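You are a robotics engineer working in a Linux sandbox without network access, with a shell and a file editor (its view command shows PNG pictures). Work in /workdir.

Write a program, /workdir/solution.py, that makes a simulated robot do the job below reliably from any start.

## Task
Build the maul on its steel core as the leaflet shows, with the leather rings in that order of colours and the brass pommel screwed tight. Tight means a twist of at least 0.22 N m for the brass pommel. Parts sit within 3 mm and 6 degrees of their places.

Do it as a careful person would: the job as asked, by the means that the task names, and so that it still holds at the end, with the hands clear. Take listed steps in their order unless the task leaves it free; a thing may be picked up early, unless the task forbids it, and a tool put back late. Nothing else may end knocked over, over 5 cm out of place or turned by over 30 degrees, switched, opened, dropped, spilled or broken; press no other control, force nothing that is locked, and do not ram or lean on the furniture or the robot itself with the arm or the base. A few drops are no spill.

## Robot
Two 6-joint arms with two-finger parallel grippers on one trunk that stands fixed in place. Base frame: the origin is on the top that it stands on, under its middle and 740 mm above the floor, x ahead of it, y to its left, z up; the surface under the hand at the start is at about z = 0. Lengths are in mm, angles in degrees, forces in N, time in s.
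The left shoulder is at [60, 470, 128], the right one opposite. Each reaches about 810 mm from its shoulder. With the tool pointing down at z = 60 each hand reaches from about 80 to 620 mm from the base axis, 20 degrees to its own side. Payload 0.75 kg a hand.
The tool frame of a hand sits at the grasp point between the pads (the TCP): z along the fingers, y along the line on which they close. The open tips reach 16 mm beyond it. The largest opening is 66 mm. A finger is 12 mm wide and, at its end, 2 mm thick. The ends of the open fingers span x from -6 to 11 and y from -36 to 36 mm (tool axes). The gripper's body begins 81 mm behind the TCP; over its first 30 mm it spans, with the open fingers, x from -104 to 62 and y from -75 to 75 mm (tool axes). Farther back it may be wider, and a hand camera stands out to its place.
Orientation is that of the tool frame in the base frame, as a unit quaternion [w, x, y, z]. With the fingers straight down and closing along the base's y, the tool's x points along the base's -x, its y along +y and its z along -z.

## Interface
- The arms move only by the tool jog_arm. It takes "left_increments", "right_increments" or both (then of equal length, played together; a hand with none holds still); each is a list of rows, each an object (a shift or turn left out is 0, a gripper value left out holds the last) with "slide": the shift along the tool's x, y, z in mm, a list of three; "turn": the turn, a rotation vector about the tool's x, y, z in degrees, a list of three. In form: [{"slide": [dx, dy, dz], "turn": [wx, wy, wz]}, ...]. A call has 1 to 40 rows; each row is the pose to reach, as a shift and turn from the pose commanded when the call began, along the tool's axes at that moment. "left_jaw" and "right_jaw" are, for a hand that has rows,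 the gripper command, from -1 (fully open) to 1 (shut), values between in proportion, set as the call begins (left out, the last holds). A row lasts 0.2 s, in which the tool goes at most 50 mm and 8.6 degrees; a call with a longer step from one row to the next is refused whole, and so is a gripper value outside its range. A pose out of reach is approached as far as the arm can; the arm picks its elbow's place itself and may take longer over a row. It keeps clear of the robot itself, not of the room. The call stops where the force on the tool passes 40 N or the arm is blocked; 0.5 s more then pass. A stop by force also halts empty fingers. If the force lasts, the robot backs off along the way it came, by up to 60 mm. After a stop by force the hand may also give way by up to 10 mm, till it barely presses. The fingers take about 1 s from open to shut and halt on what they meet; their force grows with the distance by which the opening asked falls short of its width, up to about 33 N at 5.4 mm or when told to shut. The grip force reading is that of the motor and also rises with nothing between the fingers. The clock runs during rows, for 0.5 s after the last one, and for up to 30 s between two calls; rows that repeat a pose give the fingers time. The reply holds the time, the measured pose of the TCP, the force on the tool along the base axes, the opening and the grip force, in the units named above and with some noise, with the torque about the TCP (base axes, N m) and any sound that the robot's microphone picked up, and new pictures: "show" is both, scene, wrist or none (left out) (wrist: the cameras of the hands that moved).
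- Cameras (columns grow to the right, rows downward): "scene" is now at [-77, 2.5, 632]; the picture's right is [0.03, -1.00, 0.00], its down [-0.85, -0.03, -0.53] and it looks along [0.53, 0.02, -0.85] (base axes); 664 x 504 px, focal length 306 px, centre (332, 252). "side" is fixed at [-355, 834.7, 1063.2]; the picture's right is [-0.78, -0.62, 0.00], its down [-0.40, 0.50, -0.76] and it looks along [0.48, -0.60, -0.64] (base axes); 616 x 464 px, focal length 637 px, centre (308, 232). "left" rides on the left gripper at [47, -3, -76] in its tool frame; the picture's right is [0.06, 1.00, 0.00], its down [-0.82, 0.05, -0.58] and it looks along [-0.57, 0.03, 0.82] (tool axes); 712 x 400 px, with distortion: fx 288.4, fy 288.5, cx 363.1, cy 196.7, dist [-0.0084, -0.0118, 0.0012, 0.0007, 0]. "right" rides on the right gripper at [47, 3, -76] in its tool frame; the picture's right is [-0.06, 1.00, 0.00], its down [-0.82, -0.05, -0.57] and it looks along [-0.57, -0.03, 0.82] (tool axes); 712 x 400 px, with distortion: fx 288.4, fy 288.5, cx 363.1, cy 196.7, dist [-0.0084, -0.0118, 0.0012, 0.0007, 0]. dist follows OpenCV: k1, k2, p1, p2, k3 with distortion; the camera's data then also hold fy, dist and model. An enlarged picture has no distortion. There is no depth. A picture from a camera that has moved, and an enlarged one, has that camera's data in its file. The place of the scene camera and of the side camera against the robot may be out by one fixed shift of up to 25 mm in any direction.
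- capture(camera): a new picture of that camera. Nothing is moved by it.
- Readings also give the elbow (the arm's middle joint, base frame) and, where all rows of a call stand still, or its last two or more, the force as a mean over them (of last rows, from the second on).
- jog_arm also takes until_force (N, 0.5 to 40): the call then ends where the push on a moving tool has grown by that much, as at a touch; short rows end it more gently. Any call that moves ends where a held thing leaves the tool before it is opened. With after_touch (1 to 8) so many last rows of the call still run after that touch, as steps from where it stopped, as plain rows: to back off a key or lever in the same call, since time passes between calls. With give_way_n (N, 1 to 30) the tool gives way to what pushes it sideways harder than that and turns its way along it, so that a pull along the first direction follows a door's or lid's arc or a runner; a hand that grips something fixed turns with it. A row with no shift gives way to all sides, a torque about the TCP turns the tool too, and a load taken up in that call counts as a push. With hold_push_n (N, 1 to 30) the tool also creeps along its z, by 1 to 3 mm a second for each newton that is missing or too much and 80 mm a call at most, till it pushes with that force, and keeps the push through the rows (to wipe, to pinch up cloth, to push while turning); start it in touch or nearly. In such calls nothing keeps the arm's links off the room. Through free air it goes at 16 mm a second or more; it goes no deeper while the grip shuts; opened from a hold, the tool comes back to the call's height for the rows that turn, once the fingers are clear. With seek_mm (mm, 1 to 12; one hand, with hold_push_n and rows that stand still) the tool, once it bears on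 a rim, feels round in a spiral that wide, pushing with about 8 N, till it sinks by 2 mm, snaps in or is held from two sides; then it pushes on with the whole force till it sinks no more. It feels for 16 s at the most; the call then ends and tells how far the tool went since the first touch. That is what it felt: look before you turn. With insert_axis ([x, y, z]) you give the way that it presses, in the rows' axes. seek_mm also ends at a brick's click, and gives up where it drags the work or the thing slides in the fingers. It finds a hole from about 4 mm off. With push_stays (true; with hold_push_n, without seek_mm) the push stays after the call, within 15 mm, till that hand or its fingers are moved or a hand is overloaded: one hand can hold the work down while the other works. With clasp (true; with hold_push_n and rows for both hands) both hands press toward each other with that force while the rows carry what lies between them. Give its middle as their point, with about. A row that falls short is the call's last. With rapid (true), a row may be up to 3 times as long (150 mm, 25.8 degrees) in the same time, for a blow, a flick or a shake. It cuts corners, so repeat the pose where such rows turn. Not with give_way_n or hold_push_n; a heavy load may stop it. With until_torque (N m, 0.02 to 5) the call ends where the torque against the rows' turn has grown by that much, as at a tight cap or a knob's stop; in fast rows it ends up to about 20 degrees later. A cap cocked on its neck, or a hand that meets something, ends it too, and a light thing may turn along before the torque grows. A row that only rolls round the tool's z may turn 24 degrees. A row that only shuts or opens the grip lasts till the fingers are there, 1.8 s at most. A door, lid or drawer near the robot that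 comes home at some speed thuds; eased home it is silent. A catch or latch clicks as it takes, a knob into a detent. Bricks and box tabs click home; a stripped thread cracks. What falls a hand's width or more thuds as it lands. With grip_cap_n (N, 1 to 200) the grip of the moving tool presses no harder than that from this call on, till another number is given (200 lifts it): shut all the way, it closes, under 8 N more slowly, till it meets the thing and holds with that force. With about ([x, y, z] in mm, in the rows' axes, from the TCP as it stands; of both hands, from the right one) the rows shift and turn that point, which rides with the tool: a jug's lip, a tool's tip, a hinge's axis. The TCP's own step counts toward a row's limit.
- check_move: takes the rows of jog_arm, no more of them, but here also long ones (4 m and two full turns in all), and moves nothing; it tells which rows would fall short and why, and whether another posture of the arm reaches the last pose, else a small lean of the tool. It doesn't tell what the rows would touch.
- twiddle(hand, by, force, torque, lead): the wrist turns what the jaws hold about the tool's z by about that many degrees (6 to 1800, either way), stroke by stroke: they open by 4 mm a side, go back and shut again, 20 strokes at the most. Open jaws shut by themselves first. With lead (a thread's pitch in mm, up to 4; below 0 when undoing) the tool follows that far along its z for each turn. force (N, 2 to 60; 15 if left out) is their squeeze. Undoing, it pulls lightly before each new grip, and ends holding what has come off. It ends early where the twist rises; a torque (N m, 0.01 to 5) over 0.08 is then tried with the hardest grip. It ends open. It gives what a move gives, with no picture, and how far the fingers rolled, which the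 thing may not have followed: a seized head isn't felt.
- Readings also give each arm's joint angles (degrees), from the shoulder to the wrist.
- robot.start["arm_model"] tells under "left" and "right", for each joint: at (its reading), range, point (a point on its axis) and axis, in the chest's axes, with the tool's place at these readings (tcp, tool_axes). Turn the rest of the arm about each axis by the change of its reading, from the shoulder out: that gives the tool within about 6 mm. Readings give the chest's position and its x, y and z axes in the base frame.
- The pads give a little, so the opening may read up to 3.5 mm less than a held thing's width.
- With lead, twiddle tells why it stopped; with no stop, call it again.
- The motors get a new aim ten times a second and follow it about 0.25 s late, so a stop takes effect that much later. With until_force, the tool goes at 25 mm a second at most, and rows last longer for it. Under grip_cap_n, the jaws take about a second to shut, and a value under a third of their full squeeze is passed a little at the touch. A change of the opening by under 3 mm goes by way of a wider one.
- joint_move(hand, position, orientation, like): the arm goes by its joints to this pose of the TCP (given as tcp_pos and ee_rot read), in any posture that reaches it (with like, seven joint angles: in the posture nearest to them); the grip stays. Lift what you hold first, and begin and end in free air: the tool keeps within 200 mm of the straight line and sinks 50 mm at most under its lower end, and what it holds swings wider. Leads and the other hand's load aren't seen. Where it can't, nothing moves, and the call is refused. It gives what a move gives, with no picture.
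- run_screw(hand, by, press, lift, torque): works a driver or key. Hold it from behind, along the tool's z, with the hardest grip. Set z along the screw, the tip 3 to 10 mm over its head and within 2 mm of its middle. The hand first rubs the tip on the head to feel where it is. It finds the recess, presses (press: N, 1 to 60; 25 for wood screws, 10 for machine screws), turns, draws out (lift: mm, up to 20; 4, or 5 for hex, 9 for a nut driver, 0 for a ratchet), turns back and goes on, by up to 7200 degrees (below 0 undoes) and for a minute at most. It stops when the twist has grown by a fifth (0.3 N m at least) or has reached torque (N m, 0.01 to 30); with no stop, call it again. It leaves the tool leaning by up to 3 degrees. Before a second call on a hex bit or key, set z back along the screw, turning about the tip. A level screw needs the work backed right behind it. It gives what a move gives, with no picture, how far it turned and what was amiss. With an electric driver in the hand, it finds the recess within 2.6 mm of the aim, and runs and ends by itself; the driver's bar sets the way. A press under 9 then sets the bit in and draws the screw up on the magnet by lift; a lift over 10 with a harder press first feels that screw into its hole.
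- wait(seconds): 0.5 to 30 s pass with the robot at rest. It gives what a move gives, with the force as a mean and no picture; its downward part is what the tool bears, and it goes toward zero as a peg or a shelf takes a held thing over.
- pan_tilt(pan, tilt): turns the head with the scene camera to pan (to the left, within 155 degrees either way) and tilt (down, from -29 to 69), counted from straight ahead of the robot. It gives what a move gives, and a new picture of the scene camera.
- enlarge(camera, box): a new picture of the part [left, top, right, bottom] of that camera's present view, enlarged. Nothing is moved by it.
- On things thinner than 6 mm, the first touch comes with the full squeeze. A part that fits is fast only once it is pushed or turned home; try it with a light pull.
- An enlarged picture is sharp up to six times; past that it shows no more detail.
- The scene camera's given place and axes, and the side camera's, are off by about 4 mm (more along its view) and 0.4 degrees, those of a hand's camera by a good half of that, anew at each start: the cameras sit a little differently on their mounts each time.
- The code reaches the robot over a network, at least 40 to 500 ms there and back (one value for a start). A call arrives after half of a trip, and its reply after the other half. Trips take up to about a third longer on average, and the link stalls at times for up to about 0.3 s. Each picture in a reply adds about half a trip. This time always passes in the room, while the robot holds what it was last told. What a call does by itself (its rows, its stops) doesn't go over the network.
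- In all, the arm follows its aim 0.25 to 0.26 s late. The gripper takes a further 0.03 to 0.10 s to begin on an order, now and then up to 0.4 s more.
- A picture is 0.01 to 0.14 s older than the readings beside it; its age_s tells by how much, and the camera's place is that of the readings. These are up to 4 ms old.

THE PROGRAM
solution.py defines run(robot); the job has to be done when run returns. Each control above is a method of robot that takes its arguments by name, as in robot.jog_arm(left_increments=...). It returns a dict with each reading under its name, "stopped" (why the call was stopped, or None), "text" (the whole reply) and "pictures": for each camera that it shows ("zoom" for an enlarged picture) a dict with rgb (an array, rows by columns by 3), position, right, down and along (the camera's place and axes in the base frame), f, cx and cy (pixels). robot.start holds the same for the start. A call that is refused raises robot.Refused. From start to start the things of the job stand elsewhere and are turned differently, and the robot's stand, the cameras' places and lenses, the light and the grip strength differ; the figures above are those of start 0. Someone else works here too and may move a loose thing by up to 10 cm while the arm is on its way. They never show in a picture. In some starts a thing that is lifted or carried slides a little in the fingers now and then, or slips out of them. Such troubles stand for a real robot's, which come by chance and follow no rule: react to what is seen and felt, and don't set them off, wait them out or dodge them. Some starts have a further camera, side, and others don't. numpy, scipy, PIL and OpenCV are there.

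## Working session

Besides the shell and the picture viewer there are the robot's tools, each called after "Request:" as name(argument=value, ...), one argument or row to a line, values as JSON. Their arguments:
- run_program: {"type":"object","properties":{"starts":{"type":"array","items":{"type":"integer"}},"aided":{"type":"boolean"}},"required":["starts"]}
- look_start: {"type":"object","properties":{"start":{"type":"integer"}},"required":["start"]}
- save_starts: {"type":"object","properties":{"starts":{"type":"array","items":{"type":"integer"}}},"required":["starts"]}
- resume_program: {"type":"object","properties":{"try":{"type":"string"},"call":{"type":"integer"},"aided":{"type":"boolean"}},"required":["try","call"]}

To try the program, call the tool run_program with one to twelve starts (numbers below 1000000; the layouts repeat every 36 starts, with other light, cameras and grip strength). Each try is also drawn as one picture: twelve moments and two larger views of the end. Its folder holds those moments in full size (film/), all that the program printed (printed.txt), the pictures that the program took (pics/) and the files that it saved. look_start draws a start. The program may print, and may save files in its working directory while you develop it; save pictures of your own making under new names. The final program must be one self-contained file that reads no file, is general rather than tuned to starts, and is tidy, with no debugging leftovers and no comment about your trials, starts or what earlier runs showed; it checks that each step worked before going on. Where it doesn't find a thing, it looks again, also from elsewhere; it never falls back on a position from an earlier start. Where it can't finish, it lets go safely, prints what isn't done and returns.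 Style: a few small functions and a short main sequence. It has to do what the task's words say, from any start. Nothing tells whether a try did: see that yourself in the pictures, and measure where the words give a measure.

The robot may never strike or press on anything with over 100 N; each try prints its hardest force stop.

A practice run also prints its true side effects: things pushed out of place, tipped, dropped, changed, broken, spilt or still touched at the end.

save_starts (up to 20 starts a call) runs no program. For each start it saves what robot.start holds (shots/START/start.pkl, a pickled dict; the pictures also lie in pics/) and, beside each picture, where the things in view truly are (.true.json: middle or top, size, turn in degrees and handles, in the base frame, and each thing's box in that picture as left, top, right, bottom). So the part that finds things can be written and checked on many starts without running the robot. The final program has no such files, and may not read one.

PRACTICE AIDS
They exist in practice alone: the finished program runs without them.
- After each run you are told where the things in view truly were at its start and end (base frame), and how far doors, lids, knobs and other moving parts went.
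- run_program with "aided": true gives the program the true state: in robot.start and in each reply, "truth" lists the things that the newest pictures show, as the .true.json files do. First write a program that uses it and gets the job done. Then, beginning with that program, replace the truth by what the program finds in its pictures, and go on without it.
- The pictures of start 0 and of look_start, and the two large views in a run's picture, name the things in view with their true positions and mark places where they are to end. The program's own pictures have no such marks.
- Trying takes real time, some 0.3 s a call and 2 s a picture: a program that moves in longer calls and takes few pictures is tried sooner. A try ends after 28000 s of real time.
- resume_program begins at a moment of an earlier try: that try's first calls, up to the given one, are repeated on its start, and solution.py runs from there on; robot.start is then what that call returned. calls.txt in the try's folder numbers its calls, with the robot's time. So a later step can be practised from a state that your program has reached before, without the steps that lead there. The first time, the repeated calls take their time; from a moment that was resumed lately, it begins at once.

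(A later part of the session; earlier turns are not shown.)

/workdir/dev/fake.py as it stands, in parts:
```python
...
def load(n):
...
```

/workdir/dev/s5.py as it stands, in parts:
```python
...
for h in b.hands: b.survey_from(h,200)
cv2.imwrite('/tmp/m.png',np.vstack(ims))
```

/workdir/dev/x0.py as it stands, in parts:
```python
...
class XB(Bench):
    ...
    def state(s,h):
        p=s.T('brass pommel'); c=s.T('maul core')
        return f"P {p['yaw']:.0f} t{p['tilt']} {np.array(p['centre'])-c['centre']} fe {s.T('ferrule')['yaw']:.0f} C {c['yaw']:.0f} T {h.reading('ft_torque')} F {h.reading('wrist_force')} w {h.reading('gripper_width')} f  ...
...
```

Request:
run_program(
  starts=[32,33,34,35,216,217,218,219,220,221,222,223],
)

```text
start 32: the program ran to its end; ended at 1206 s after 643 calls; force stops 0; side effects: none; picture: runs/050_start32/film.png
truly, at the start (base frame, mm): maul head middle [461.0, 138.0, 40.0], turned 102.0 degrees; brass guard middle [222.0, -338.0, 19.0], turned -164.0 degrees; leather grip ring middle [182.0, -33.0, 9.0], turned -175.0 degrees; leather grip ring middle [233.0, -41.0, 21.0], turned 76.0 degrees; leather grip ring middle [289.0, 53.0, 21.0], turned -95.0 degrees; leather grip ring middle [164.0, 66.0, 9.0], turned 176.0 degrees; leather grip ring middle [441.0, -105.0, 9.0], turned 56.0 degrees; leather grip ring middle [350.0, 245.0, 21.0], turned 39.0 degrees; ferrule middle [378.0, -103.0, 17.0], turned -71.0 degrees; brass pommel middle [384.0, -210.0, 23.0], turned -156.0 degrees; maul core middle [310.0, -45.0, 122.0], turned -90.0 degrees; maul kit board middle [310.0, -45.0, 12.0], turned -90.0 degrees; leaflet middle [584.0, 219.0, 133.0], turned -92.0 degrees; polishing cloth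 middle [305.0, 433.0, 15.0], its own corners [[346.0, 379.0, 1.0], [384.0, 504.0, 1.0], [378.0, 505.0, 1.0], [205.0, 461.0, 1.0]], 36% lying open; polishing cloth middle [331.0, -549.0, 15.0], its own corners [[406.0, -544.0, 1.0], [331.0, -500.0, 8.0], [192.0, -494.0, 1.0], [358.0, -623.0, 1.0]], 32% lying open
truly, at the end (base frame, mm): maul head middle [310.0, -45.0, 59.0], turned -134.0 degrees; brass guard middle [310.0, -45.0, 101.0], turned 76.0 degrees; leather grip ring middle [310.0, -45.0, 116.0], turned -115.0 degrees; leather grip ring middle [310.0, -45.0, 133.0], turned 63.0 degrees; leather grip ring middle [310.0, -45.0, 150.0], turned -66.0 degrees; leather grip ring middle [310.0, -45.0, 167.0], turned 160.0 degrees; leather grip ring middle [310.0, -45.0, 184.0], turned 102.0 degrees; leather grip ring middle [310.0, -45.0, 201.0], turned 162.0 degrees; ferrule middle [310.0, -45.0, 215.0], turned -86.0 degrees; brass pommel middle [310.0, -45.0, 231.0], turned 12.0 degrees; polishing cloth middle [305.0, 433.0, 15.0], its own corners [[346.0, 379.0, 1.0], [384.0, 504.0, 1.0], [378.0, 505.0, 1.0], [205.0, 461.0, 1.0]], 36% lying open; polishing cloth middle [331.0, -549.0, 15.0], its own corners [[406.0, -544.0, 1.0], [331.0, -500.0, 8.0], [192.0, -494.0, 1.0], [358.0, -623.0, 1.0]], 32% lying open; maul core middle [310.0, -45.0, 122.0], turned -91.0 degrees; leaflet middle [584.0, 219.0, 133.0], turned -92.0 degrees; maul kit board middle [310.0, -45.0, 12.0], turned -90.0 degrees
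Setback: the brass pommel is not where it was.
The maul is built.

start 33: the program ran to its end; ended at 1238 s after 638 calls; force stops 0; side effects: none; picture: runs/050_start33/film.png
truly, at the start (base frame, mm): maul head middle [335.0, 281.0, 41.0], turned -28.0 degrees; brass guard middle [214.0, -55.0, 19.0], turned 127.0 degrees; leather grip ring middle [287.0, -226.0, 21.0], turned -147.0 degrees; leather grip ring middle [222.0, -206.0, 21.0], turned 11.0 degrees; leather grip ring middle [404.0, -63.0, 21.0], turned 28.0 degrees; leather grip ring middle [218.0, 41.0, 21.0], turned 119.0 degrees; leather grip ring middle [359.0, -153.0, 21.0], turned -46.0 degrees; leather grip ring middle [212.0, 278.0, 9.0], turned 117.0 degrees; ferrule middle [277.0, 169.0, 17.0], turned -80.0 degrees; brass pommel middle [349.0, -324.0, 23.0], turned 28.0 degrees; maul core middle [310.0, -45.0, 122.0], turned -90.0 degrees; maul kit board middle [310.0, -45.0, 12.0], turned -90.0 degrees; leaflet middle [556.0, 210.0, 133.0], turned -89.0 degrees; polishing cloth middle [305.0, 433.0, 15.0], its own corners [[346.0, 379.0, 1.0], [384.0, 504.0, 1.0], [378.0, 505.0, 1.0], [206.0, 461.0, 1.0]], 36% lying open
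truly, at the end (base frame, mm): maul head middle [310.0, -45.0, 59.0], turned 140.0 degrees; brass guard middle [310.0, -45.0, 101.0], turned 114.0 degrees; leather grip ring middle [311.0, -45.0, 116.0], turned 68.0 degrees; leather grip ring middle [311.0, -45.0, 133.0], turned -157.0 degrees; leather grip ring middle [310.0, -45.0, 150.0], turned -19.0 degrees; leather grip ring middle [311.0, -45.0, 167.0], turned 133.0 degrees; leather grip ring middle [310.0, -45.0, 184.0], turned -57.0 degrees; leather grip ring middle [311.0, -45.0, 201.0], turned -34.0 degrees; ferrule middle [311.0, -45.0, 215.0], turned -88.0 degrees; brass pommel middle [310.0, -45.0, 231.0], turned -121.0 degrees; polishing cloth middle [305.0, 433.0, 15.0], its own corners [[346.0, 379.0, 1.0], [384.0, 504.0, 1.0], [378.0, 505.0, 1.0], [206.0, 461.0, 1.0]], 36% lying open; polishing cloth middle [331.0, -549.0, 15.0], its own corners [[405.0, -544.0, 1.0], [331.0, -500.0, 8.0], [192.0, -494.0, 1.0], [358.0, -623.0, 1.0]], 32% lying open; leaflet middle [556.0, 210.0, 133.0], turned -89.0 degrees; maul core middle [310.0, -45.0, 122.0], turned -91.0 degrees; maul kit board middle [310.0, -45.0, 12.0], turned -90.0 degrees
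Setback: the ferrule slipped out of the fingers.
The maul is built.

start 34: the program ran to its end; ended at 1099 s after 614 calls; force stops 0; side effects: none; picture: runs/050_start34/film.png
truly, at the start (base frame, mm): maul head middle [134.0, 107.0, 26.0], turned -88.0 degrees; brass guard middle [402.0, 28.0, 19.0], turned -169.0 degrees; leather grip ring middle [411.0, -145.0, 21.0], turned 112.0 degrees; leather grip ring middle [428.0, 253.0, 16.0], turned -107.0 degrees; leather grip ring middle [266.0, -25.0, 21.0], turned -172.0 degrees; leather grip ring middle [231.0, 285.0, 21.0], turned -66.0 degrees; leather grip ring middle [432.0, 100.0, 15.0], turned 36.0 degrees; leather grip ring middle [170.0, 43.0, 9.0], turned -22.0 degrees; ferrule middle [432.0, 161.0, 12.0], turned -11.0 degrees; brass pommel middle [380.0, -254.0, 19.0], turned -175.0 degrees; maul core middle [310.0, 55.0, 122.0], turned -90.0 degrees; maul kit board middle [310.0, 55.0, 12.0], turned -90.0 degrees; leaflet middle [573.0, 346.0, 133.0], turned -90.0 degrees; polishing cloth middle [304.0, 533.0, 15.0], its own corners [[346.0, 479.0, 1.0], [384.0, 604.0, 1.0], [378.0, 605.0, 1.0], [205.0, 561.0, 1.0]], 36% lying open
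truly, at the end (base frame, mm): maul head middle [310.0, 55.0, 59.0], turned 162.0 degrees; brass guard middle [310.0, 55.0, 101.0], turned 173.0 degrees; leather grip ring middle [310.0, 55.0, 116.0], turned 101.0 degrees; leather grip ring middle [309.0, 55.0, 133.0], turned -169.0 degrees; leather grip ring middle [309.0, 55.0, 150.0], turned 155.0 degrees; leather grip ring middle [309.0, 55.0, 167.0], turned 132.0 degrees; leather grip ring middle [309.0, 55.0, 184.0], turned 4.0 degrees; leather grip ring middle [309.0, 55.0, 201.0], turned 83.0 degrees; ferrule middle [310.0, 55.0, 215.0], turned -68.0 degrees; brass pommel middle [310.0, 55.0, 231.0], turned -74.0 degrees; polishing cloth middle [304.0, 533.0, 15.0], its own corners [[346.0, 479.0, 1.0], [384.0, 604.0, 1.0], [378.0, 605.0, 1.0], [205.0, 561.0, 1.0]], 36% lying open; polishing cloth middle [331.0, -449.0, 15.0], its own corners [[406.0, -444.0, 1.0], [331.0, -400.0, 8.0], [192.0, -394.0, 1.0], [358.0, -523.0, 1.0]], 32% lying open; maul core middle [310.0, 55.0, 122.0], turned -92.0 degrees; leaflet middle [573.0, 346.0, 133.0], turned -90.0 degrees; maul kit board middle [310.0, 55.0, 12.0], turned -90.0 degrees
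Setback: the leather ring is not where it was.
The maul is built.

start 35: the program ran to its end; ended at 1051 s after 568 calls; force stops 0; side effects: none; picture: runs/050_start35/film.png
truly, at the start (base frame, mm): maul head middle [333.0, 180.0, 47.0], turned -178.0 degrees; brass guard middle [246.0, -149.0, 18.0], turned 103.0 degrees; leather grip ring middle [226.0, -67.0, 16.0], turned 95.0 degrees; leather grip ring middle [479.0, 26.0, 16.0], turned 90.0 degrees; leather grip ring middle [499.0, -136.0, 9.0], turned -173.0 degrees; leather grip ring middle [416.0, 138.0, 21.0], turned 93.0 degrees; leather grip ring middle [220.0, 282.0, 9.0], turned -26.0 degrees; leather grip ring middle [372.0, -5.0, 21.0], turned 20.0 degrees; ferrule middle [318.0, 328.0, 17.0], turned 118.0 degrees; brass pommel middle [321.0, 115.0, 23.0], turned 124.0 degrees; maul core middle [360.0, 55.0, 122.0], turned -90.0 degrees; polishing cloth middle [381.0, -449.0, 15.0], its own corners [[455.0, -444.0, 1.0], [381.0, -400.0, 8.0], [242.0, -394.0, 1.0], [408.0, -523.0, 1.0]], 32% lying open; maul kit board middle [360.0, 55.0, 12.0], turned -90.0 degrees; polishing cloth middle [355.0, 533.0, 15.0], its own corners [[396.0, 479.0, 1.0], [434.0, 604.0, 1.0], [428.0, 605.0, 1.0], [256.0, 561.0, 1.0]], 36% lying open; leaflet middle [624.0, 404.0, 133.0], turned -90.0 degrees
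truly, at the end (base frame, mm): maul head middle [360.0, 55.0, 59.0], turned -30.0 degrees; brass guard middle [360.0, 55.0, 101.0], turned -21.0 degrees; leather grip ring middle [360.0, 55.0, 201.0], turned 83.0 degrees; leather grip ring middle [360.0, 55.0, 133.0], turned 62.0 degrees; leather grip ring middle [360.0, 55.0, 150.0], turned -121.0 degrees; leather grip ring middle [360.0, 55.0, 167.0], turned 82.0 degrees; leather grip ring middle [360.0, 55.0, 184.0], turned 109.0 degrees; leather grip ring middle [360.0, 55.0, 116.0], turned -5.0 degrees; ferrule middle [360.0, 55.0, 215.0], turned -126.0 degrees; brass pommel middle [360.0, 55.0, 231.0], turned 71.0 degrees; polishing cloth middle [355.0, 533.0, 15.0], its own corners [[396.0, 479.0, 1.0], [434.0, 604.0, 1.0], [428.0, 605.0, 1.0], [256.0, 561.0, 1.0]], 36% lying open; polishing cloth middle [381.0, -449.0, 15.0], its own corners [[455.0, -444.0, 1.0], [381.0, -400.0, 8.0], [242.0, -394.0, 1.0], [408.0, -523.0, 1.0]], 32% lying open; maul core middle [360.0, 55.0, 122.0], turned -89.0 degrees; leaflet middle [624.0, 404.0, 133.0], turned -90.0 degrees; maul kit board middle [360.0, 55.0, 12.0], turned -90.0 degrees
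The maul is built.

start 216: the program ran to its end; ended at 1143 s after 644 calls; force stops 0; side effects: none; picture: runs/050_start216/film.png
truly, at the start (base frame, mm): maul head middle [140.0, -102.0, 26.0], turned -91.0 degrees; brass guard middle [321.0, -203.0, 19.0], turned 94.0 degrees; leather grip ring middle [157.0, -168.0, 9.0], turned -74.0 degrees; leather grip ring middle [333.0, 219.0, 21.0], turned -163.0 degrees; leather grip ring middle [435.0, -7.0, 14.0], turned 119.0 degrees; leather grip ring middle [226.0, 1.0, 21.0], turned -54.0 degrees; leather grip ring middle [351.0, -363.0, 9.0], turned 60.0 degrees; leather grip ring middle [201.0, 94.0, 21.0], turned -66.0 degrees; ferrule middle [459.0, -161.0, 5.0], turned -111.0 degrees; brass pommel middle [187.0, -248.0, 18.0], turned -77.0 degrees; polishing cloth middle [305.0, 433.0, 15.0], its own corners [[346.0, 379.0, 1.0], [384.0, 504.0, 1.0], [378.0, 505.0, 1.0], [205.0, 461.0, 1.0]], 36% lying open; polishing cloth middle [331.0, -549.0, 15.0], its own corners [[406.0, -544.0, 1.0], [331.0, -500.0, 8.0], [192.0, -494.0, 1.0], [358.0, -623.0, 1.0]], 32% lying open; leaflet middle [578.0, 307.0, 133.0], turned -86.0 degrees
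truly, at the end (base frame, mm): maul head middle [310.0, -44.0, 59.0], turned 35.0 degrees; brass guard middle [310.0, -45.0, 101.0], turned -49.0 degrees; leather grip ring middle [310.0, -45.0, 201.0], turned -63.0 degrees; leather grip ring middle [310.0, -45.0, 133.0], turned -34.0 degrees; leather grip ring middle [310.0, -45.0, 150.0], turned 135.0 degrees; leather grip ring middle [310.0, -45.0, 167.0], turned -33.0 degrees; leather grip ring middle [310.0, -45.0, 184.0], turned -162.0 degrees; leather grip ring middle [310.0, -45.0, 116.0], turned -86.0 degrees; ferrule middle [310.0, -45.0, 215.0], turned -93.0 degrees; brass pommel middle [310.0, -45.0, 231.0], turned 104.0 degrees; polishing cloth middle [305.0, 433.0, 15.0], its own corners [[346.0, 379.0, 1.0], [384.0, 504.0, 1.0], [378.0, 505.0, 1.0], [205.0, 461.0, 1.0]], 36% lying open; polishing cloth middle [331.0, -549.0, 15.0], its own corners [[406.0, -544.0, 1.0], [331.0, -500.0, 8.0], [192.0, -494.0, 1.0], [358.0, -623.0, 1.0]], 32% lying open; leaflet middle [578.0, 307.0, 133.0], turned -86.0 degrees; maul core middle [310.0, -45.0, 122.0], turned -92.0 degrees; maul kit board middle [310.0, -45.0, 12.0], turned -90.0 degrees
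The maul is built.

start 217: the program ran to its end; ended at 984 s after 567 calls; force stops 0; side effects: none; picture: runs/050_start217/film.png
truly, at the start (base frame, mm): maul head middle [401.0, -159.0, 47.0], turned 165.0 degrees; brass guard middle [223.0, -285.0, 19.0], turned -56.0 degrees; leather grip ring middle [191.0, 123.0, 16.0], turned -131.0 degrees; leather grip ring middle [289.0, 17.0, 21.0], turned -158.0 degrees; leather grip ring middle [282.0, -133.0, 21.0], turned -52.0 degrees; leather grip ring middle [183.0, -115.0, 9.0], turned 26.0 degrees; leather grip ring middle [352.0, -331.0, 21.0], turned 91.0 degrees; leather grip ring middle [407.0, 12.0, 21.0], turned -69.0 degrees; ferrule middle [185.0, 276.0, 5.0], turned -51.0 degrees; brass pommel middle [318.0, -226.0, 23.0], turned 16.0 degrees; maul core middle [310.0, -45.0, 122.0], turned -90.0 degrees; maul kit board middle [310.0, -45.0, 12.0], turned -90.0 degrees; leaflet middle [569.0, 325.0, 133.0], turned -94.0 degrees; polishing cloth middle [305.0, 433.0, 15.0], its own corners [[346.0, 379.0, 1.0], [384.0, 504.0, 1.0], [378.0, 505.0, 1.0], [205.0, 461.0, 1.0]], 36% lying open
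truly, at the end (base frame, mm): maul head middle [310.0, -45.0, 59.0], turned 79.0 degrees; brass guard middle [310.0, -45.0, 101.0], turned 176.0 degrees; leather grip ring middle [310.0, -45.0, 201.0], turned -56.0 degrees; leather grip ring middle [310.0, -45.0, 133.0], turned -175.0 degrees; leather grip ring middle [310.0, -45.0, 150.0], turned -50.0 degrees; leather grip ring middle [310.0, -45.0, 167.0], turned 81.0 degrees; leather grip ring middle [310.0, -45.0, 184.0], turned -96.0 degrees; leather grip ring middle [311.0, -45.0, 116.0], turned -63.0 degrees; ferrule middle [310.0, -45.0, 215.0], turned 144.0 degrees; brass pommel middle [310.0, -45.0, 231.0], turned -145.0 degrees; polishing cloth middle [305.0, 433.0, 15.0], its own corners [[346.0, 379.0, 1.0], [384.0, 504.0, 1.0], [378.0, 505.0, 1.0], [205.0, 461.0, 1.0]], 36% lying open; polishing cloth middle [331.0, -549.0, 15.0], its own corners [[406.0, -544.0, 1.0], [331.0, -500.0, 8.0], [192.0, -494.0, 1.0], [358.0, -623.0, 1.0]], 32% lying open; leaflet middle [569.0, 325.0, 133.0], turned -94.0 degrees; maul core middle [310.0, -45.0, 122.0], turned -91.0 degrees; maul kit board middle [310.0, -45.0, 12.0], turned -90.0 degrees
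The maul is built.

start 218: the program ran to its end; ended at 1073 s after 660 calls; force stops 0; side effects: none; picture: runs/050_start218/film.png
truly, at the start (base frame, mm): maul head middle [333.0, 216.0, 47.0], turned 139.0 degrees; brass guard middle [171.0, -137.0, 7.0], turned -177.0 degrees; leather grip ring middle [156.0, -64.0, 9.0], turned -45.0 degrees; leather grip ring middle [429.0, 238.0, 16.0], turned 90.0 degrees; leather grip ring middle [339.0, 28.0, 21.0], turned -117.0 degrees; leather grip ring middle [401.0, 118.0, 21.0], turned 137.0 degrees; leather grip ring middle [230.0, 65.0, 21.0], turned 151.0 degrees; leather grip ring middle [168.0, 21.0, 9.0], turned 74.0 degrees; ferrule middle [424.0, 32.0, 15.0], turned -2.0 degrees; brass pommel middle [237.0, -367.0, 11.0], turned 54.0 degrees; maul core middle [310.0, -45.0, 122.0], turned -90.0 degrees; maul kit board middle [310.0, -45.0, 12.0], turned -90.0 degrees; leaflet middle [564.0, 273.0, 133.0], turned -90.0 degrees; polishing cloth middle [305.0, 433.0, 15.0], its own corners [[346.0, 379.0, 1.0], [384.0, 504.0, 1.0], [378.0, 505.0, 1.0], [205.0, 461.0, 1.0]], 36% lying open
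truly, at the end (base frame, mm): maul head middle [309.0, -45.0, 59.0], turned -22.0 degrees; brass guard middle [309.0, -45.0, 101.0], turned -121.0 degrees; leather grip ring middle [309.0, -45.0, 201.0], turned -15.0 degrees; leather grip ring middle [309.0, -45.0, 133.0], turned 18.0 degrees; leather grip ring middle [309.0, -45.0, 150.0], turned -104.0 degrees; leather grip ring middle [309.0, -45.0, 167.0], turned 142.0 degrees; leather grip ring middle [309.0, -45.0, 184.0], turned 147.0 degrees; leather grip ring middle [310.0, -45.0, 116.0], turned 156.0 degrees; ferrule middle [309.0, -45.0, 215.0], turned -62.0 degrees; brass pommel middle [309.0, -45.0, 231.0], turned 161.0 degrees; polishing cloth middle [305.0, 433.0, 15.0], its own corners [[346.0, 379.0, 1.0], [384.0, 504.0, 1.0], [378.0, 505.0, 1.0], [205.0, 461.0, 1.0]], 36% lying open; polishing cloth middle [331.0, -549.0, 15.0], its own corners [[406.0, -544.0, 1.0], [331.0, -500.0, 8.0], [192.0, -494.0, 1.0], [358.0, -623.0, 1.0]], 32% lying open; leaflet middle [564.0, 273.0, 133.0], turned -90.0 degrees; maul core middle [309.0, -45.0, 122.0], turned -91.0 degrees; maul kit board middle [309.0, -45.0, 12.0], turned -90.0 degrees
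Setback: the head is not where it was.
The maul is built.

start 219: the program ran to its end; ended at 1074 s after 696 calls; force stops 0; side effects: none; picture: runs/050_start219/film.png
truly, at the start (base frame, mm): maul head middle [345.0, 162.0, 47.0], turned 45.0 degrees; brass guard middle [254.0, -188.0, 19.0], turned 121.0 degrees; leather grip ring middle [228.0, -259.0, 9.0], turned -119.0 degrees; leather grip ring middle [492.0, 27.0, 9.0], turned -17.0 degrees; leather grip ring middle [281.0, -29.0, 21.0], turned 68.0 degrees; leather grip ring middle [428.0, 97.0, 21.0], turned -132.0 degrees; leather grip ring middle [507.0, -119.0, 9.0], turned 115.0 degrees; leather grip ring middle [298.0, 89.0, 21.0], turned 147.0 degrees; ferrule middle [283.0, 253.0, 17.0], turned -126.0 degrees; brass pommel middle [215.0, -59.0, 11.0], turned 8.0 degrees; maul core middle [360.0, 5.0, 122.0], turned -90.0 degrees; maul kit board middle [360.0, 5.0, 12.0], turned -90.0 degrees; polishing cloth middle [381.0, -499.0, 15.0], its own corners [[455.0, -494.0, 1.0], [381.0, -450.0, 8.0], [242.0, -444.0, 1.0], [408.0, -573.0, 1.0]], 32% lying open; leaflet middle [612.0, 287.0, 133.0], turned -92.0 degrees
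truly, at the end (base frame, mm): maul head middle [360.0, 5.0, 59.0], turned 63.0 degrees; brass guard middle [360.0, 5.0, 101.0], turned -34.0 degrees; leather grip ring middle [360.0, 5.0, 201.0], turned 98.0 degrees; leather grip ring middle [360.0, 5.0, 133.0], turned -72.0 degrees; leather grip ring middle [360.0, 5.0, 150.0], turned 57.0 degrees; leather grip ring middle [360.0, 5.0, 167.0], turned -118.0 degrees; leather grip ring middle [360.0, 5.0, 184.0], turned 128.0 degrees; leather grip ring middle [361.0, 5.0, 116.0], turned 171.0 degrees; ferrule middle [360.0, 5.0, 215.0], turned 10.0 degrees; brass pommel middle [360.0, 5.0, 231.0], turned -44.0 degrees; polishing cloth middle [355.0, 483.0, 15.0], its own corners [[396.0, 429.0, 1.0], [434.0, 554.0, 1.0], [428.0, 555.0, 1.0], [256.0, 511.0, 1.0]], 36% lying open; polishing cloth middle [381.0, -499.0, 15.0], its own corners [[455.0, -494.0, 1.0], [381.0, -450.0, 8.0], [242.0, -444.0, 1.0], [408.0, -573.0, 1.0]], 32% lying open; leaflet middle [612.0, 287.0, 133.0], turned -92.0 degrees; maul core middle [360.0, 5.0, 122.0], turned -92.0 degrees; maul kit board middle [360.0, 5.0, 12.0], turned -90.0 degrees
Setback: the head is not where it was.
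The maul is built.

start 220: the program ran to its end; ended at 1036 s after 567 calls; force stops 0; side effects: none; picture: runs/050_start220/film.png
truly, at the start (base frame, mm): maul head middle [294.0, 285.0, 40.0], turned -163.0 degrees; brass guard middle [228.0, -125.0, 13.0], turned -74.0 degrees; leather grip ring middle [337.0, -218.0, 21.0], turned 144.0 degrees; leather grip ring middle [401.0, 18.0, 21.0], turned 131.0 degrees; leather grip ring middle [263.0, 71.0, 21.0], turned -20.0 degrees; leather grip ring middle [499.0, 207.0, 9.0], turned -165.0 degrees; leather grip ring middle [411.0, 104.0, 21.0], turned 18.0 degrees; leather grip ring middle [401.0, 248.0, 21.0], turned 70.0 degrees; ferrule middle [340.0, 76.0, 17.0], turned -127.0 degrees; brass pommel middle [295.0, -84.0, 23.0], turned -173.0 degrees; maul core middle [360.0, -45.0, 122.0], turned -90.0 degrees; maul kit board middle [360.0, -45.0, 12.0], turned -90.0 degrees; polishing cloth middle [355.0, 433.0, 15.0], its own corners [[396.0, 379.0, 1.0], [434.0, 504.0, 1.0], [428.0, 505.0, 1.0], [256.0, 461.0, 1.0]], 36% lying open; leaflet middle [639.0, 252.0, 133.0], turned -92.0 degrees
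truly, at the end (base frame, mm): maul head middle [360.0, -45.0, 59.0], turned 15.0 degrees; brass guard middle [360.0, -45.0, 101.0], turned 158.0 degrees; leather grip ring middle [360.0, -45.0, 116.0], turned -2.0 degrees; leather grip ring middle [360.0, -45.0, 133.0], turned 152.0 degrees; leather grip ring middle [360.0, -45.0, 150.0], turned -36.0 degrees; leather grip ring middle [360.0, -45.0, 167.0], turned 105.0 degrees; leather grip ring middle [360.0, -45.0, 184.0], turned 86.0 degrees; leather grip ring middle [360.0, -45.0, 201.0], turned -118.0 degrees; ferrule middle [360.0, -45.0, 215.0], turned -91.0 degrees; brass pommel middle [360.0, -45.0, 231.0], turned 175.0 degrees; polishing cloth middle [355.0, 433.0, 15.0], its own corners [[396.0, 379.0, 1.0], [434.0, 504.0, 1.0], [428.0, 505.0, 1.0], [256.0, 461.0, 1.0]], 36% lying open; polishing cloth middle [381.0, -549.0, 15.0], its own corners [[455.0, -544.0, 1.0], [381.0, -500.0, 8.0], [242.0, -494.0, 1.0], [408.0, -623.0, 1.0]], 32% lying open; maul core middle [360.0, -45.0, 122.0], turned -92.0 degrees; leaflet middle [639.0, 252.0, 133.0], turned -92.0 degrees; maul kit board middle [360.0, -45.0, 12.0], turned -90.0 degrees
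The maul is built.

start 221: the program ran to its end; ended at 1093 s after 656 calls; force stops 0; side effects: none; picture: runs/050_start221/film.png
truly, at the start (base frame, mm): maul head middle [192.0, 40.0, 27.0], turned -97.0 degrees; brass guard middle [245.0, -336.0, 17.0], turned -58.0 degrees; leather grip ring middle [407.0, 31.0, 21.0], turned 24.0 degrees; leather grip ring middle [223.0, -186.0, 9.0], turned 53.0 degrees; leather grip ring middle [422.0, -151.0, 21.0], turned 178.0 degrees; leather grip ring middle [291.0, -140.0, 21.0], turned -167.0 degrees; leather grip ring middle [480.0, -249.0, 16.0], turned -140.0 degrees; leather grip ring middle [434.0, -90.0, 21.0], turned 46.0 degrees; ferrule middle [429.0, 261.0, 14.0], turned 31.0 degrees; brass pommel middle [366.0, -206.0, 23.0], turned -90.0 degrees; maul core middle [360.0, -45.0, 122.0], turned -90.0 degrees; maul kit board middle [360.0, -45.0, 12.0], turned -90.0 degrees; leaflet middle [595.0, 189.0, 133.0], turned -93.0 degrees; polishing cloth middle [355.0, 433.0, 15.0], its own corners [[396.0, 379.0, 1.0], [434.0, 504.0, 1.0], [428.0, 505.0, 1.0], [256.0, 461.0, 1.0]], 36% lying open
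truly, at the end (base frame, mm): maul head middle [361.0, -44.0, 59.0], turned 143.0 degrees; brass guard middle [361.0, -45.0, 101.0], turned 160.0 degrees; leather grip ring middle [361.0, -45.0, 116.0], turned 32.0 degrees; leather grip ring middle [361.0, -45.0, 133.0], turned -93.0 degrees; leather grip ring middle [361.0, -45.0, 150.0], turned -163.0 degrees; leather grip ring middle [361.0, -45.0, 167.0], turned -169.0 degrees; leather grip ring middle [361.0, -45.0, 184.0], turned -105.0 degrees; leather grip ring middle [361.0, -45.0, 201.0], turned 27.0 degrees; ferrule middle [361.0, -45.0, 215.0], turned -139.0 degrees; brass pommel middle [360.0, -45.0, 231.0], turned -105.0 degrees; polishing cloth middle [355.0, 433.0, 15.0], its own corners [[396.0, 379.0, 1.0], [434.0, 504.0, 1.0], [428.0, 505.0, 1.0], [256.0, 461.0, 1.0]], 36% lying open; leaflet middle [595.0, 189.0, 133.0], turned -93.0 degrees; polishing cloth middle [381.0, -549.0, 15.0], its own corners [[455.0, -544.0, 1.0], [381.0, -500.0, 8.0], [242.0, -494.0, 1.0], [408.0, -623.0, 1.0]], 32% lying open; maul core middle [360.0, -45.0, 122.0], turned -91.0 degrees; maul kit board middle [360.0, -45.0, 12.0], turned -90.0 degrees
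Setback: the brass guard slipped out of the fingers.
The maul is built.

start 222: the program ran to its end; ended at 1066 s after 577 calls; force stops 0; side effects: none; picture: runs/050_start222/film.png
truly, at the start (base frame, mm): maul head middle [388.0, 138.0, 47.0], turned 125.0 degrees; brass guard middle [157.0, -208.0, 7.0], turned -151.0 degrees; leather grip ring middle [310.0, -130.0, 21.0], turned -143.0 degrees; leather grip ring middle [226.0, -43.0, 21.0], turned 154.0 degrees; leather grip ring middle [451.0, -135.0, 9.0], turned -25.0 degrees; leather grip ring middle [440.0, -37.0, 9.0], turned 95.0 degrees; leather grip ring middle [175.0, -127.0, 9.0], turned 131.0 degrees; leather grip ring middle [418.0, 30.0, 21.0], turned -37.0 degrees; ferrule middle [163.0, 231.0, 5.0], turned 172.0 degrees; brass pommel middle [376.0, -190.0, 23.0], turned 132.0 degrees; maul core middle [310.0, -45.0, 122.0], turned -90.0 degrees; maul kit board middle [310.0, -45.0, 12.0], turned -90.0 degrees; leaflet middle [578.0, 319.0, 133.0], turned -88.0 degrees; polishing cloth middle [305.0, 433.0, 15.0], its own corners [[346.0, 379.0, 1.0], [384.0, 504.0, 1.0], [378.0, 505.0, 1.0], [205.0, 461.0, 1.0]], 36% lying open; polishing cloth middle [331.0, -549.0, 15.0], its own corners [[406.0, -544.0, 1.0], [331.0, -500.0, 8.0], [192.0, -494.0, 1.0], [358.0, -623.0, 1.0]], 32% lying open
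truly, at the end (base frame, mm): maul head middle [310.0, -45.0, 59.0], turned 127.0 degrees; brass guard middle [310.0, -44.0, 101.0], turned -62.0 degrees; leather grip ring middle [311.0, -45.0, 116.0], turned 123.0 degrees; leather grip ring middle [310.0, -45.0, 133.0], turned 153.0 degrees; leather grip ring middle [310.0, -45.0, 150.0], turned -11.0 degrees; leather grip ring middle [310.0, -45.0, 167.0], turned 126.0 degrees; leather grip ring middle [311.0, -45.0, 184.0], turned 10.0 degrees; leather grip ring middle [311.0, -45.0, 201.0], turned -54.0 degrees; ferrule middle [310.0, -45.0, 215.0], turned 35.0 degrees; brass pommel middle [310.0, -45.0, 231.0], turned 81.0 degrees; polishing cloth middle [305.0, 433.0, 15.0], its own corners [[346.0, 379.0, 1.0], [384.0, 504.0, 1.0], [378.0, 505.0, 1.0], [205.0, 461.0, 1.0]], 36% lying open; polishing cloth middle [331.0, -549.0, 15.0], its own corners [[406.0, -544.0, 1.0], [331.0, -500.0, 8.0], [192.0, -494.0, 1.0], [358.0, -623.0, 1.0]], 32% lying open; maul core middle [310.0, -45.0, 122.0], turned -92.0 degrees; leaflet middle [578.0, 319.0, 133.0], turned -88.0 degrees; maul kit board middle [310.0, -45.0, 12.0], turned -90.0 degrees
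The maul is built.

start 223: the program ran to its end; ended at 1111 s after 576 calls; force stops 0; side effects: none; picture: runs/050_start223/film.png
truly, at the start (base frame, mm): maul head middle [170.0, 77.0, 40.0], turned -175.0 degrees; brass guard middle [435.0, -187.0, 14.0], turned -77.0 degrees; leather grip ring middle [430.0, -14.0, 16.0], turned -22.0 degrees; leather grip ring middle [259.0, 162.0, 21.0], turned 66.0 degrees; leather grip ring middle [219.0, -293.0, 21.0], turned 40.0 degrees; leather grip ring middle [236.0, 227.0, 21.0], turned 119.0 degrees; leather grip ring middle [368.0, -277.0, 21.0], turned 71.0 degrees; leather grip ring middle [279.0, -71.0, 21.0], turned -107.0 degrees; ferrule middle [408.0, 71.0, 17.0], turned 111.0 degrees; brass pommel middle [416.0, -94.0, 23.0], turned -84.0 degrees; maul core middle [310.0, 5.0, 122.0], turned -90.0 degrees; maul kit board middle [310.0, 5.0, 12.0], turned -90.0 degrees; leaflet middle [557.0, 292.0, 133.0], turned -91.0 degrees; polishing cloth middle [331.0, -499.0, 15.0], its own corners [[405.0, -494.0, 1.0], [331.0, -450.0, 8.0], [192.0, -444.0, 1.0], [358.0, -573.0, 1.0]], 32% lying open
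truly, at the end (base frame, mm): maul head middle [310.0, 5.0, 59.0], turned -115.0 degrees; brass guard middle [310.0, 5.0, 101.0], turned -37.0 degrees; leather grip ring middle [309.0, 5.0, 201.0], turned -2.0 degrees; leather grip ring middle [309.0, 5.0, 133.0], turned 56.0 degrees; leather grip ring middle [309.0, 5.0, 150.0], turned -157.0 degrees; leather grip ring middle [310.0, 5.0, 167.0], turned -101.0 degrees; leather grip ring middle [310.0, 5.0, 184.0], turned -115.0 degrees; leather grip ring middle [310.0, 5.0, 116.0], turned -130.0 degrees; ferrule middle [310.0, 5.0, 215.0], turned 94.0 degrees; brass pommel middle [310.0, 5.0, 231.0], turned -123.0 degrees; polishing cloth middle [305.0, 483.0, 15.0], its own corners [[346.0, 429.0, 1.0], [384.0, 554.0, 1.0], [378.0, 555.0, 1.0], [206.0, 511.0, 1.0]], 36% lying open; polishing cloth middle [331.0, -499.0, 15.0], its own corners [[405.0, -494.0, 1.0], [331.0, -450.0, 8.0], [192.0, -444.0, 1.0], [358.0, -573.0, 1.0]], 32% lying open; leaflet middle [557.0, 292.0, 133.0], turned -91.0 degrees; maul core middle [310.0, 5.0, 122.0], turned -91.0 degrees; maul kit board middle [310.0, 5.0, 12.0], turned -90.0 degrees
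The maul is built.
```

View /workdir/runs/050_start35/film.png

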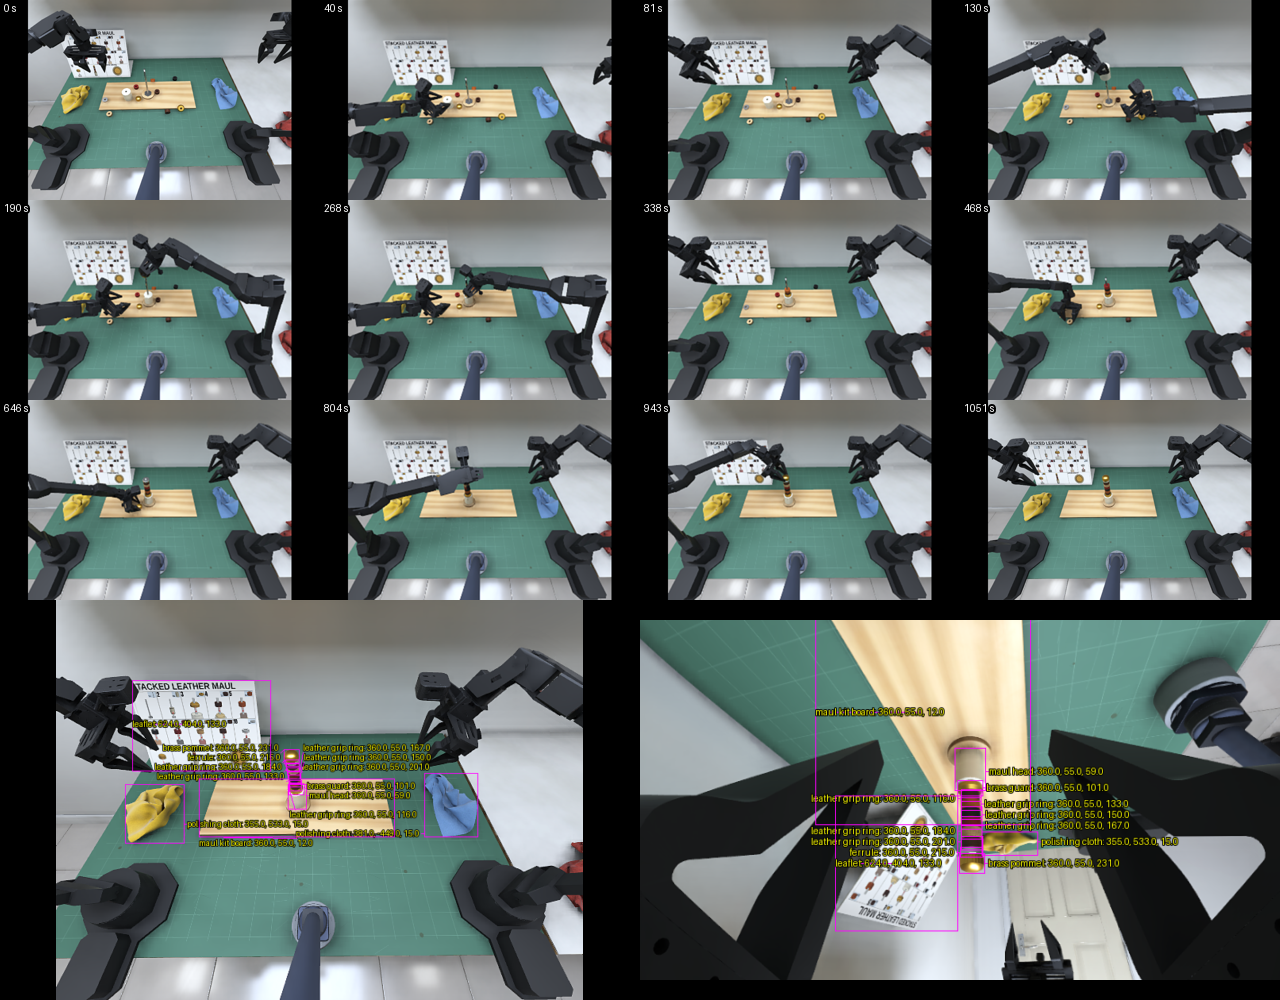

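```bash
cd /workdir && cp solution.py solution_050.py && cp -r src src_050 && python3 - <<'EOF'
import glob,json,cv2,numpy as np,pickle
ims=[]
for d in sorted(glob.glob('runs/050_start*')):
    fs=sorted(glob.glob(d+'/pics/*_zoom.png'))
    im=cv2.imread(fs[-1]); h,w=im.shape[:2]; im=np.ascontiguousarray(im[::-1,::-1][:,w//2-55:w//2+55])
    cv2.putText(im,d.split('start')[1],(3,18),0,.6,(255,0,255),2); ims.append(im)
top=np.hstack(ims)
L=[cv2.imread(f'runs/050_start{n}/pics/014_zoom.png') for n in (35,32)]
low=np.hstack(L)[:,:top.shape[1]]
cv2.imwrite('/tmp/m.png',np.vstack([top,low]))
D=pickle.load(open('runs/048_start28/state.pkl','rb'))
for t in D['T']:
    if 'ring' in t['name']: print({k:v for k,v in t.items() if k not in('box','boxes')})
EOF
```

```text
{'name': 'leather grip ring', 'centre': [218.0, -154.0, 9.0], 'size': [33.0, 31.0, 17.0], 'yaw': 58.0, 'tilt': 0, 'foot_top_z': [0.0, 17.0]}
{'name': 'leather grip ring', 'centre': [233.0, 248.0, 9.0], 'size': [33.0, 31.0, 17.0], 'yaw': 164.0, 'tilt': 0, 'foot_top_z': [0.0, 17.0]}
{'name': 'leather grip ring', 'centre': [487.0, 44.0, 9.0], 'size': [33.0, 31.0, 17.0], 'yaw': 9.0, 'tilt': 0, 'foot_top_z': [0.0, 17.0]}
{'name': 'leather grip ring', 'centre': [323.0, -53.0, 21.0], 'size': [33.0, 31.0, 17.0], 'yaw': 12.0, 'tilt': 0, 'foot_top_z': [12.0, 29.0]}
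{'name': 'leather grip ring', 'centre': [491.0, -146.0, 9.0], 'size': [33.0, 31.0, 17.0], 'yaw': -114.0, 'tilt': 0, 'foot_top_z': [0.0, 17.0]}
{'name': 'leather grip ring', 'centre': [315.0, 331.0, 9.0], 'size': [33.0, 31.0, 17.0], 'yaw': 48.0, 'tilt': 0, 'foot_top_z': [0.0, 17.0]}
```

View /tmp/m.png

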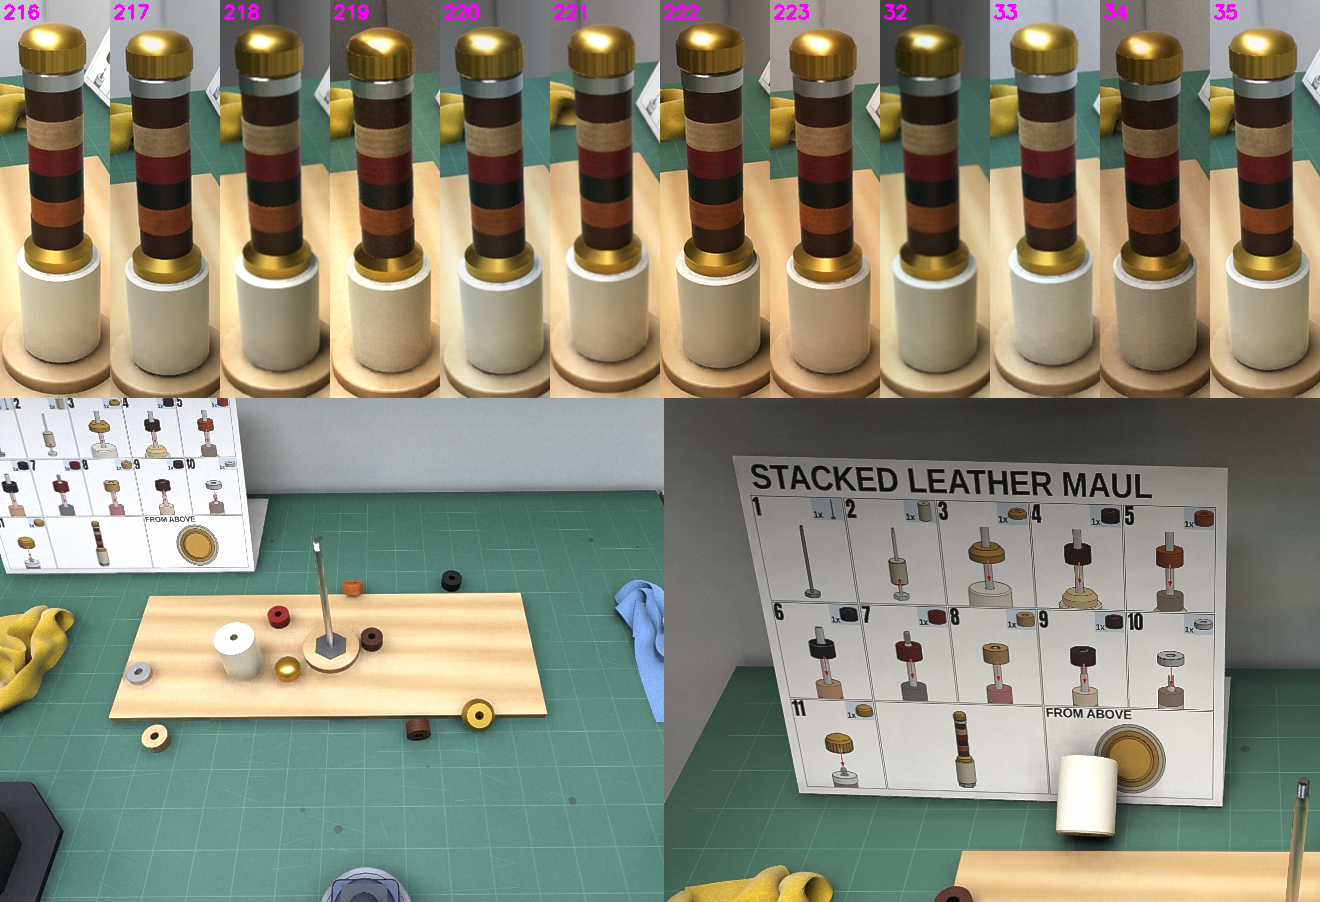

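```bash
cd /workdir && md5sum solution.py solution_050.py
```

```text
ae506aace79c9c9c74feefa63b73ecdf  solution.py
ae506aace79c9c9c74feefa63b73ecdf  solution_050.py
```

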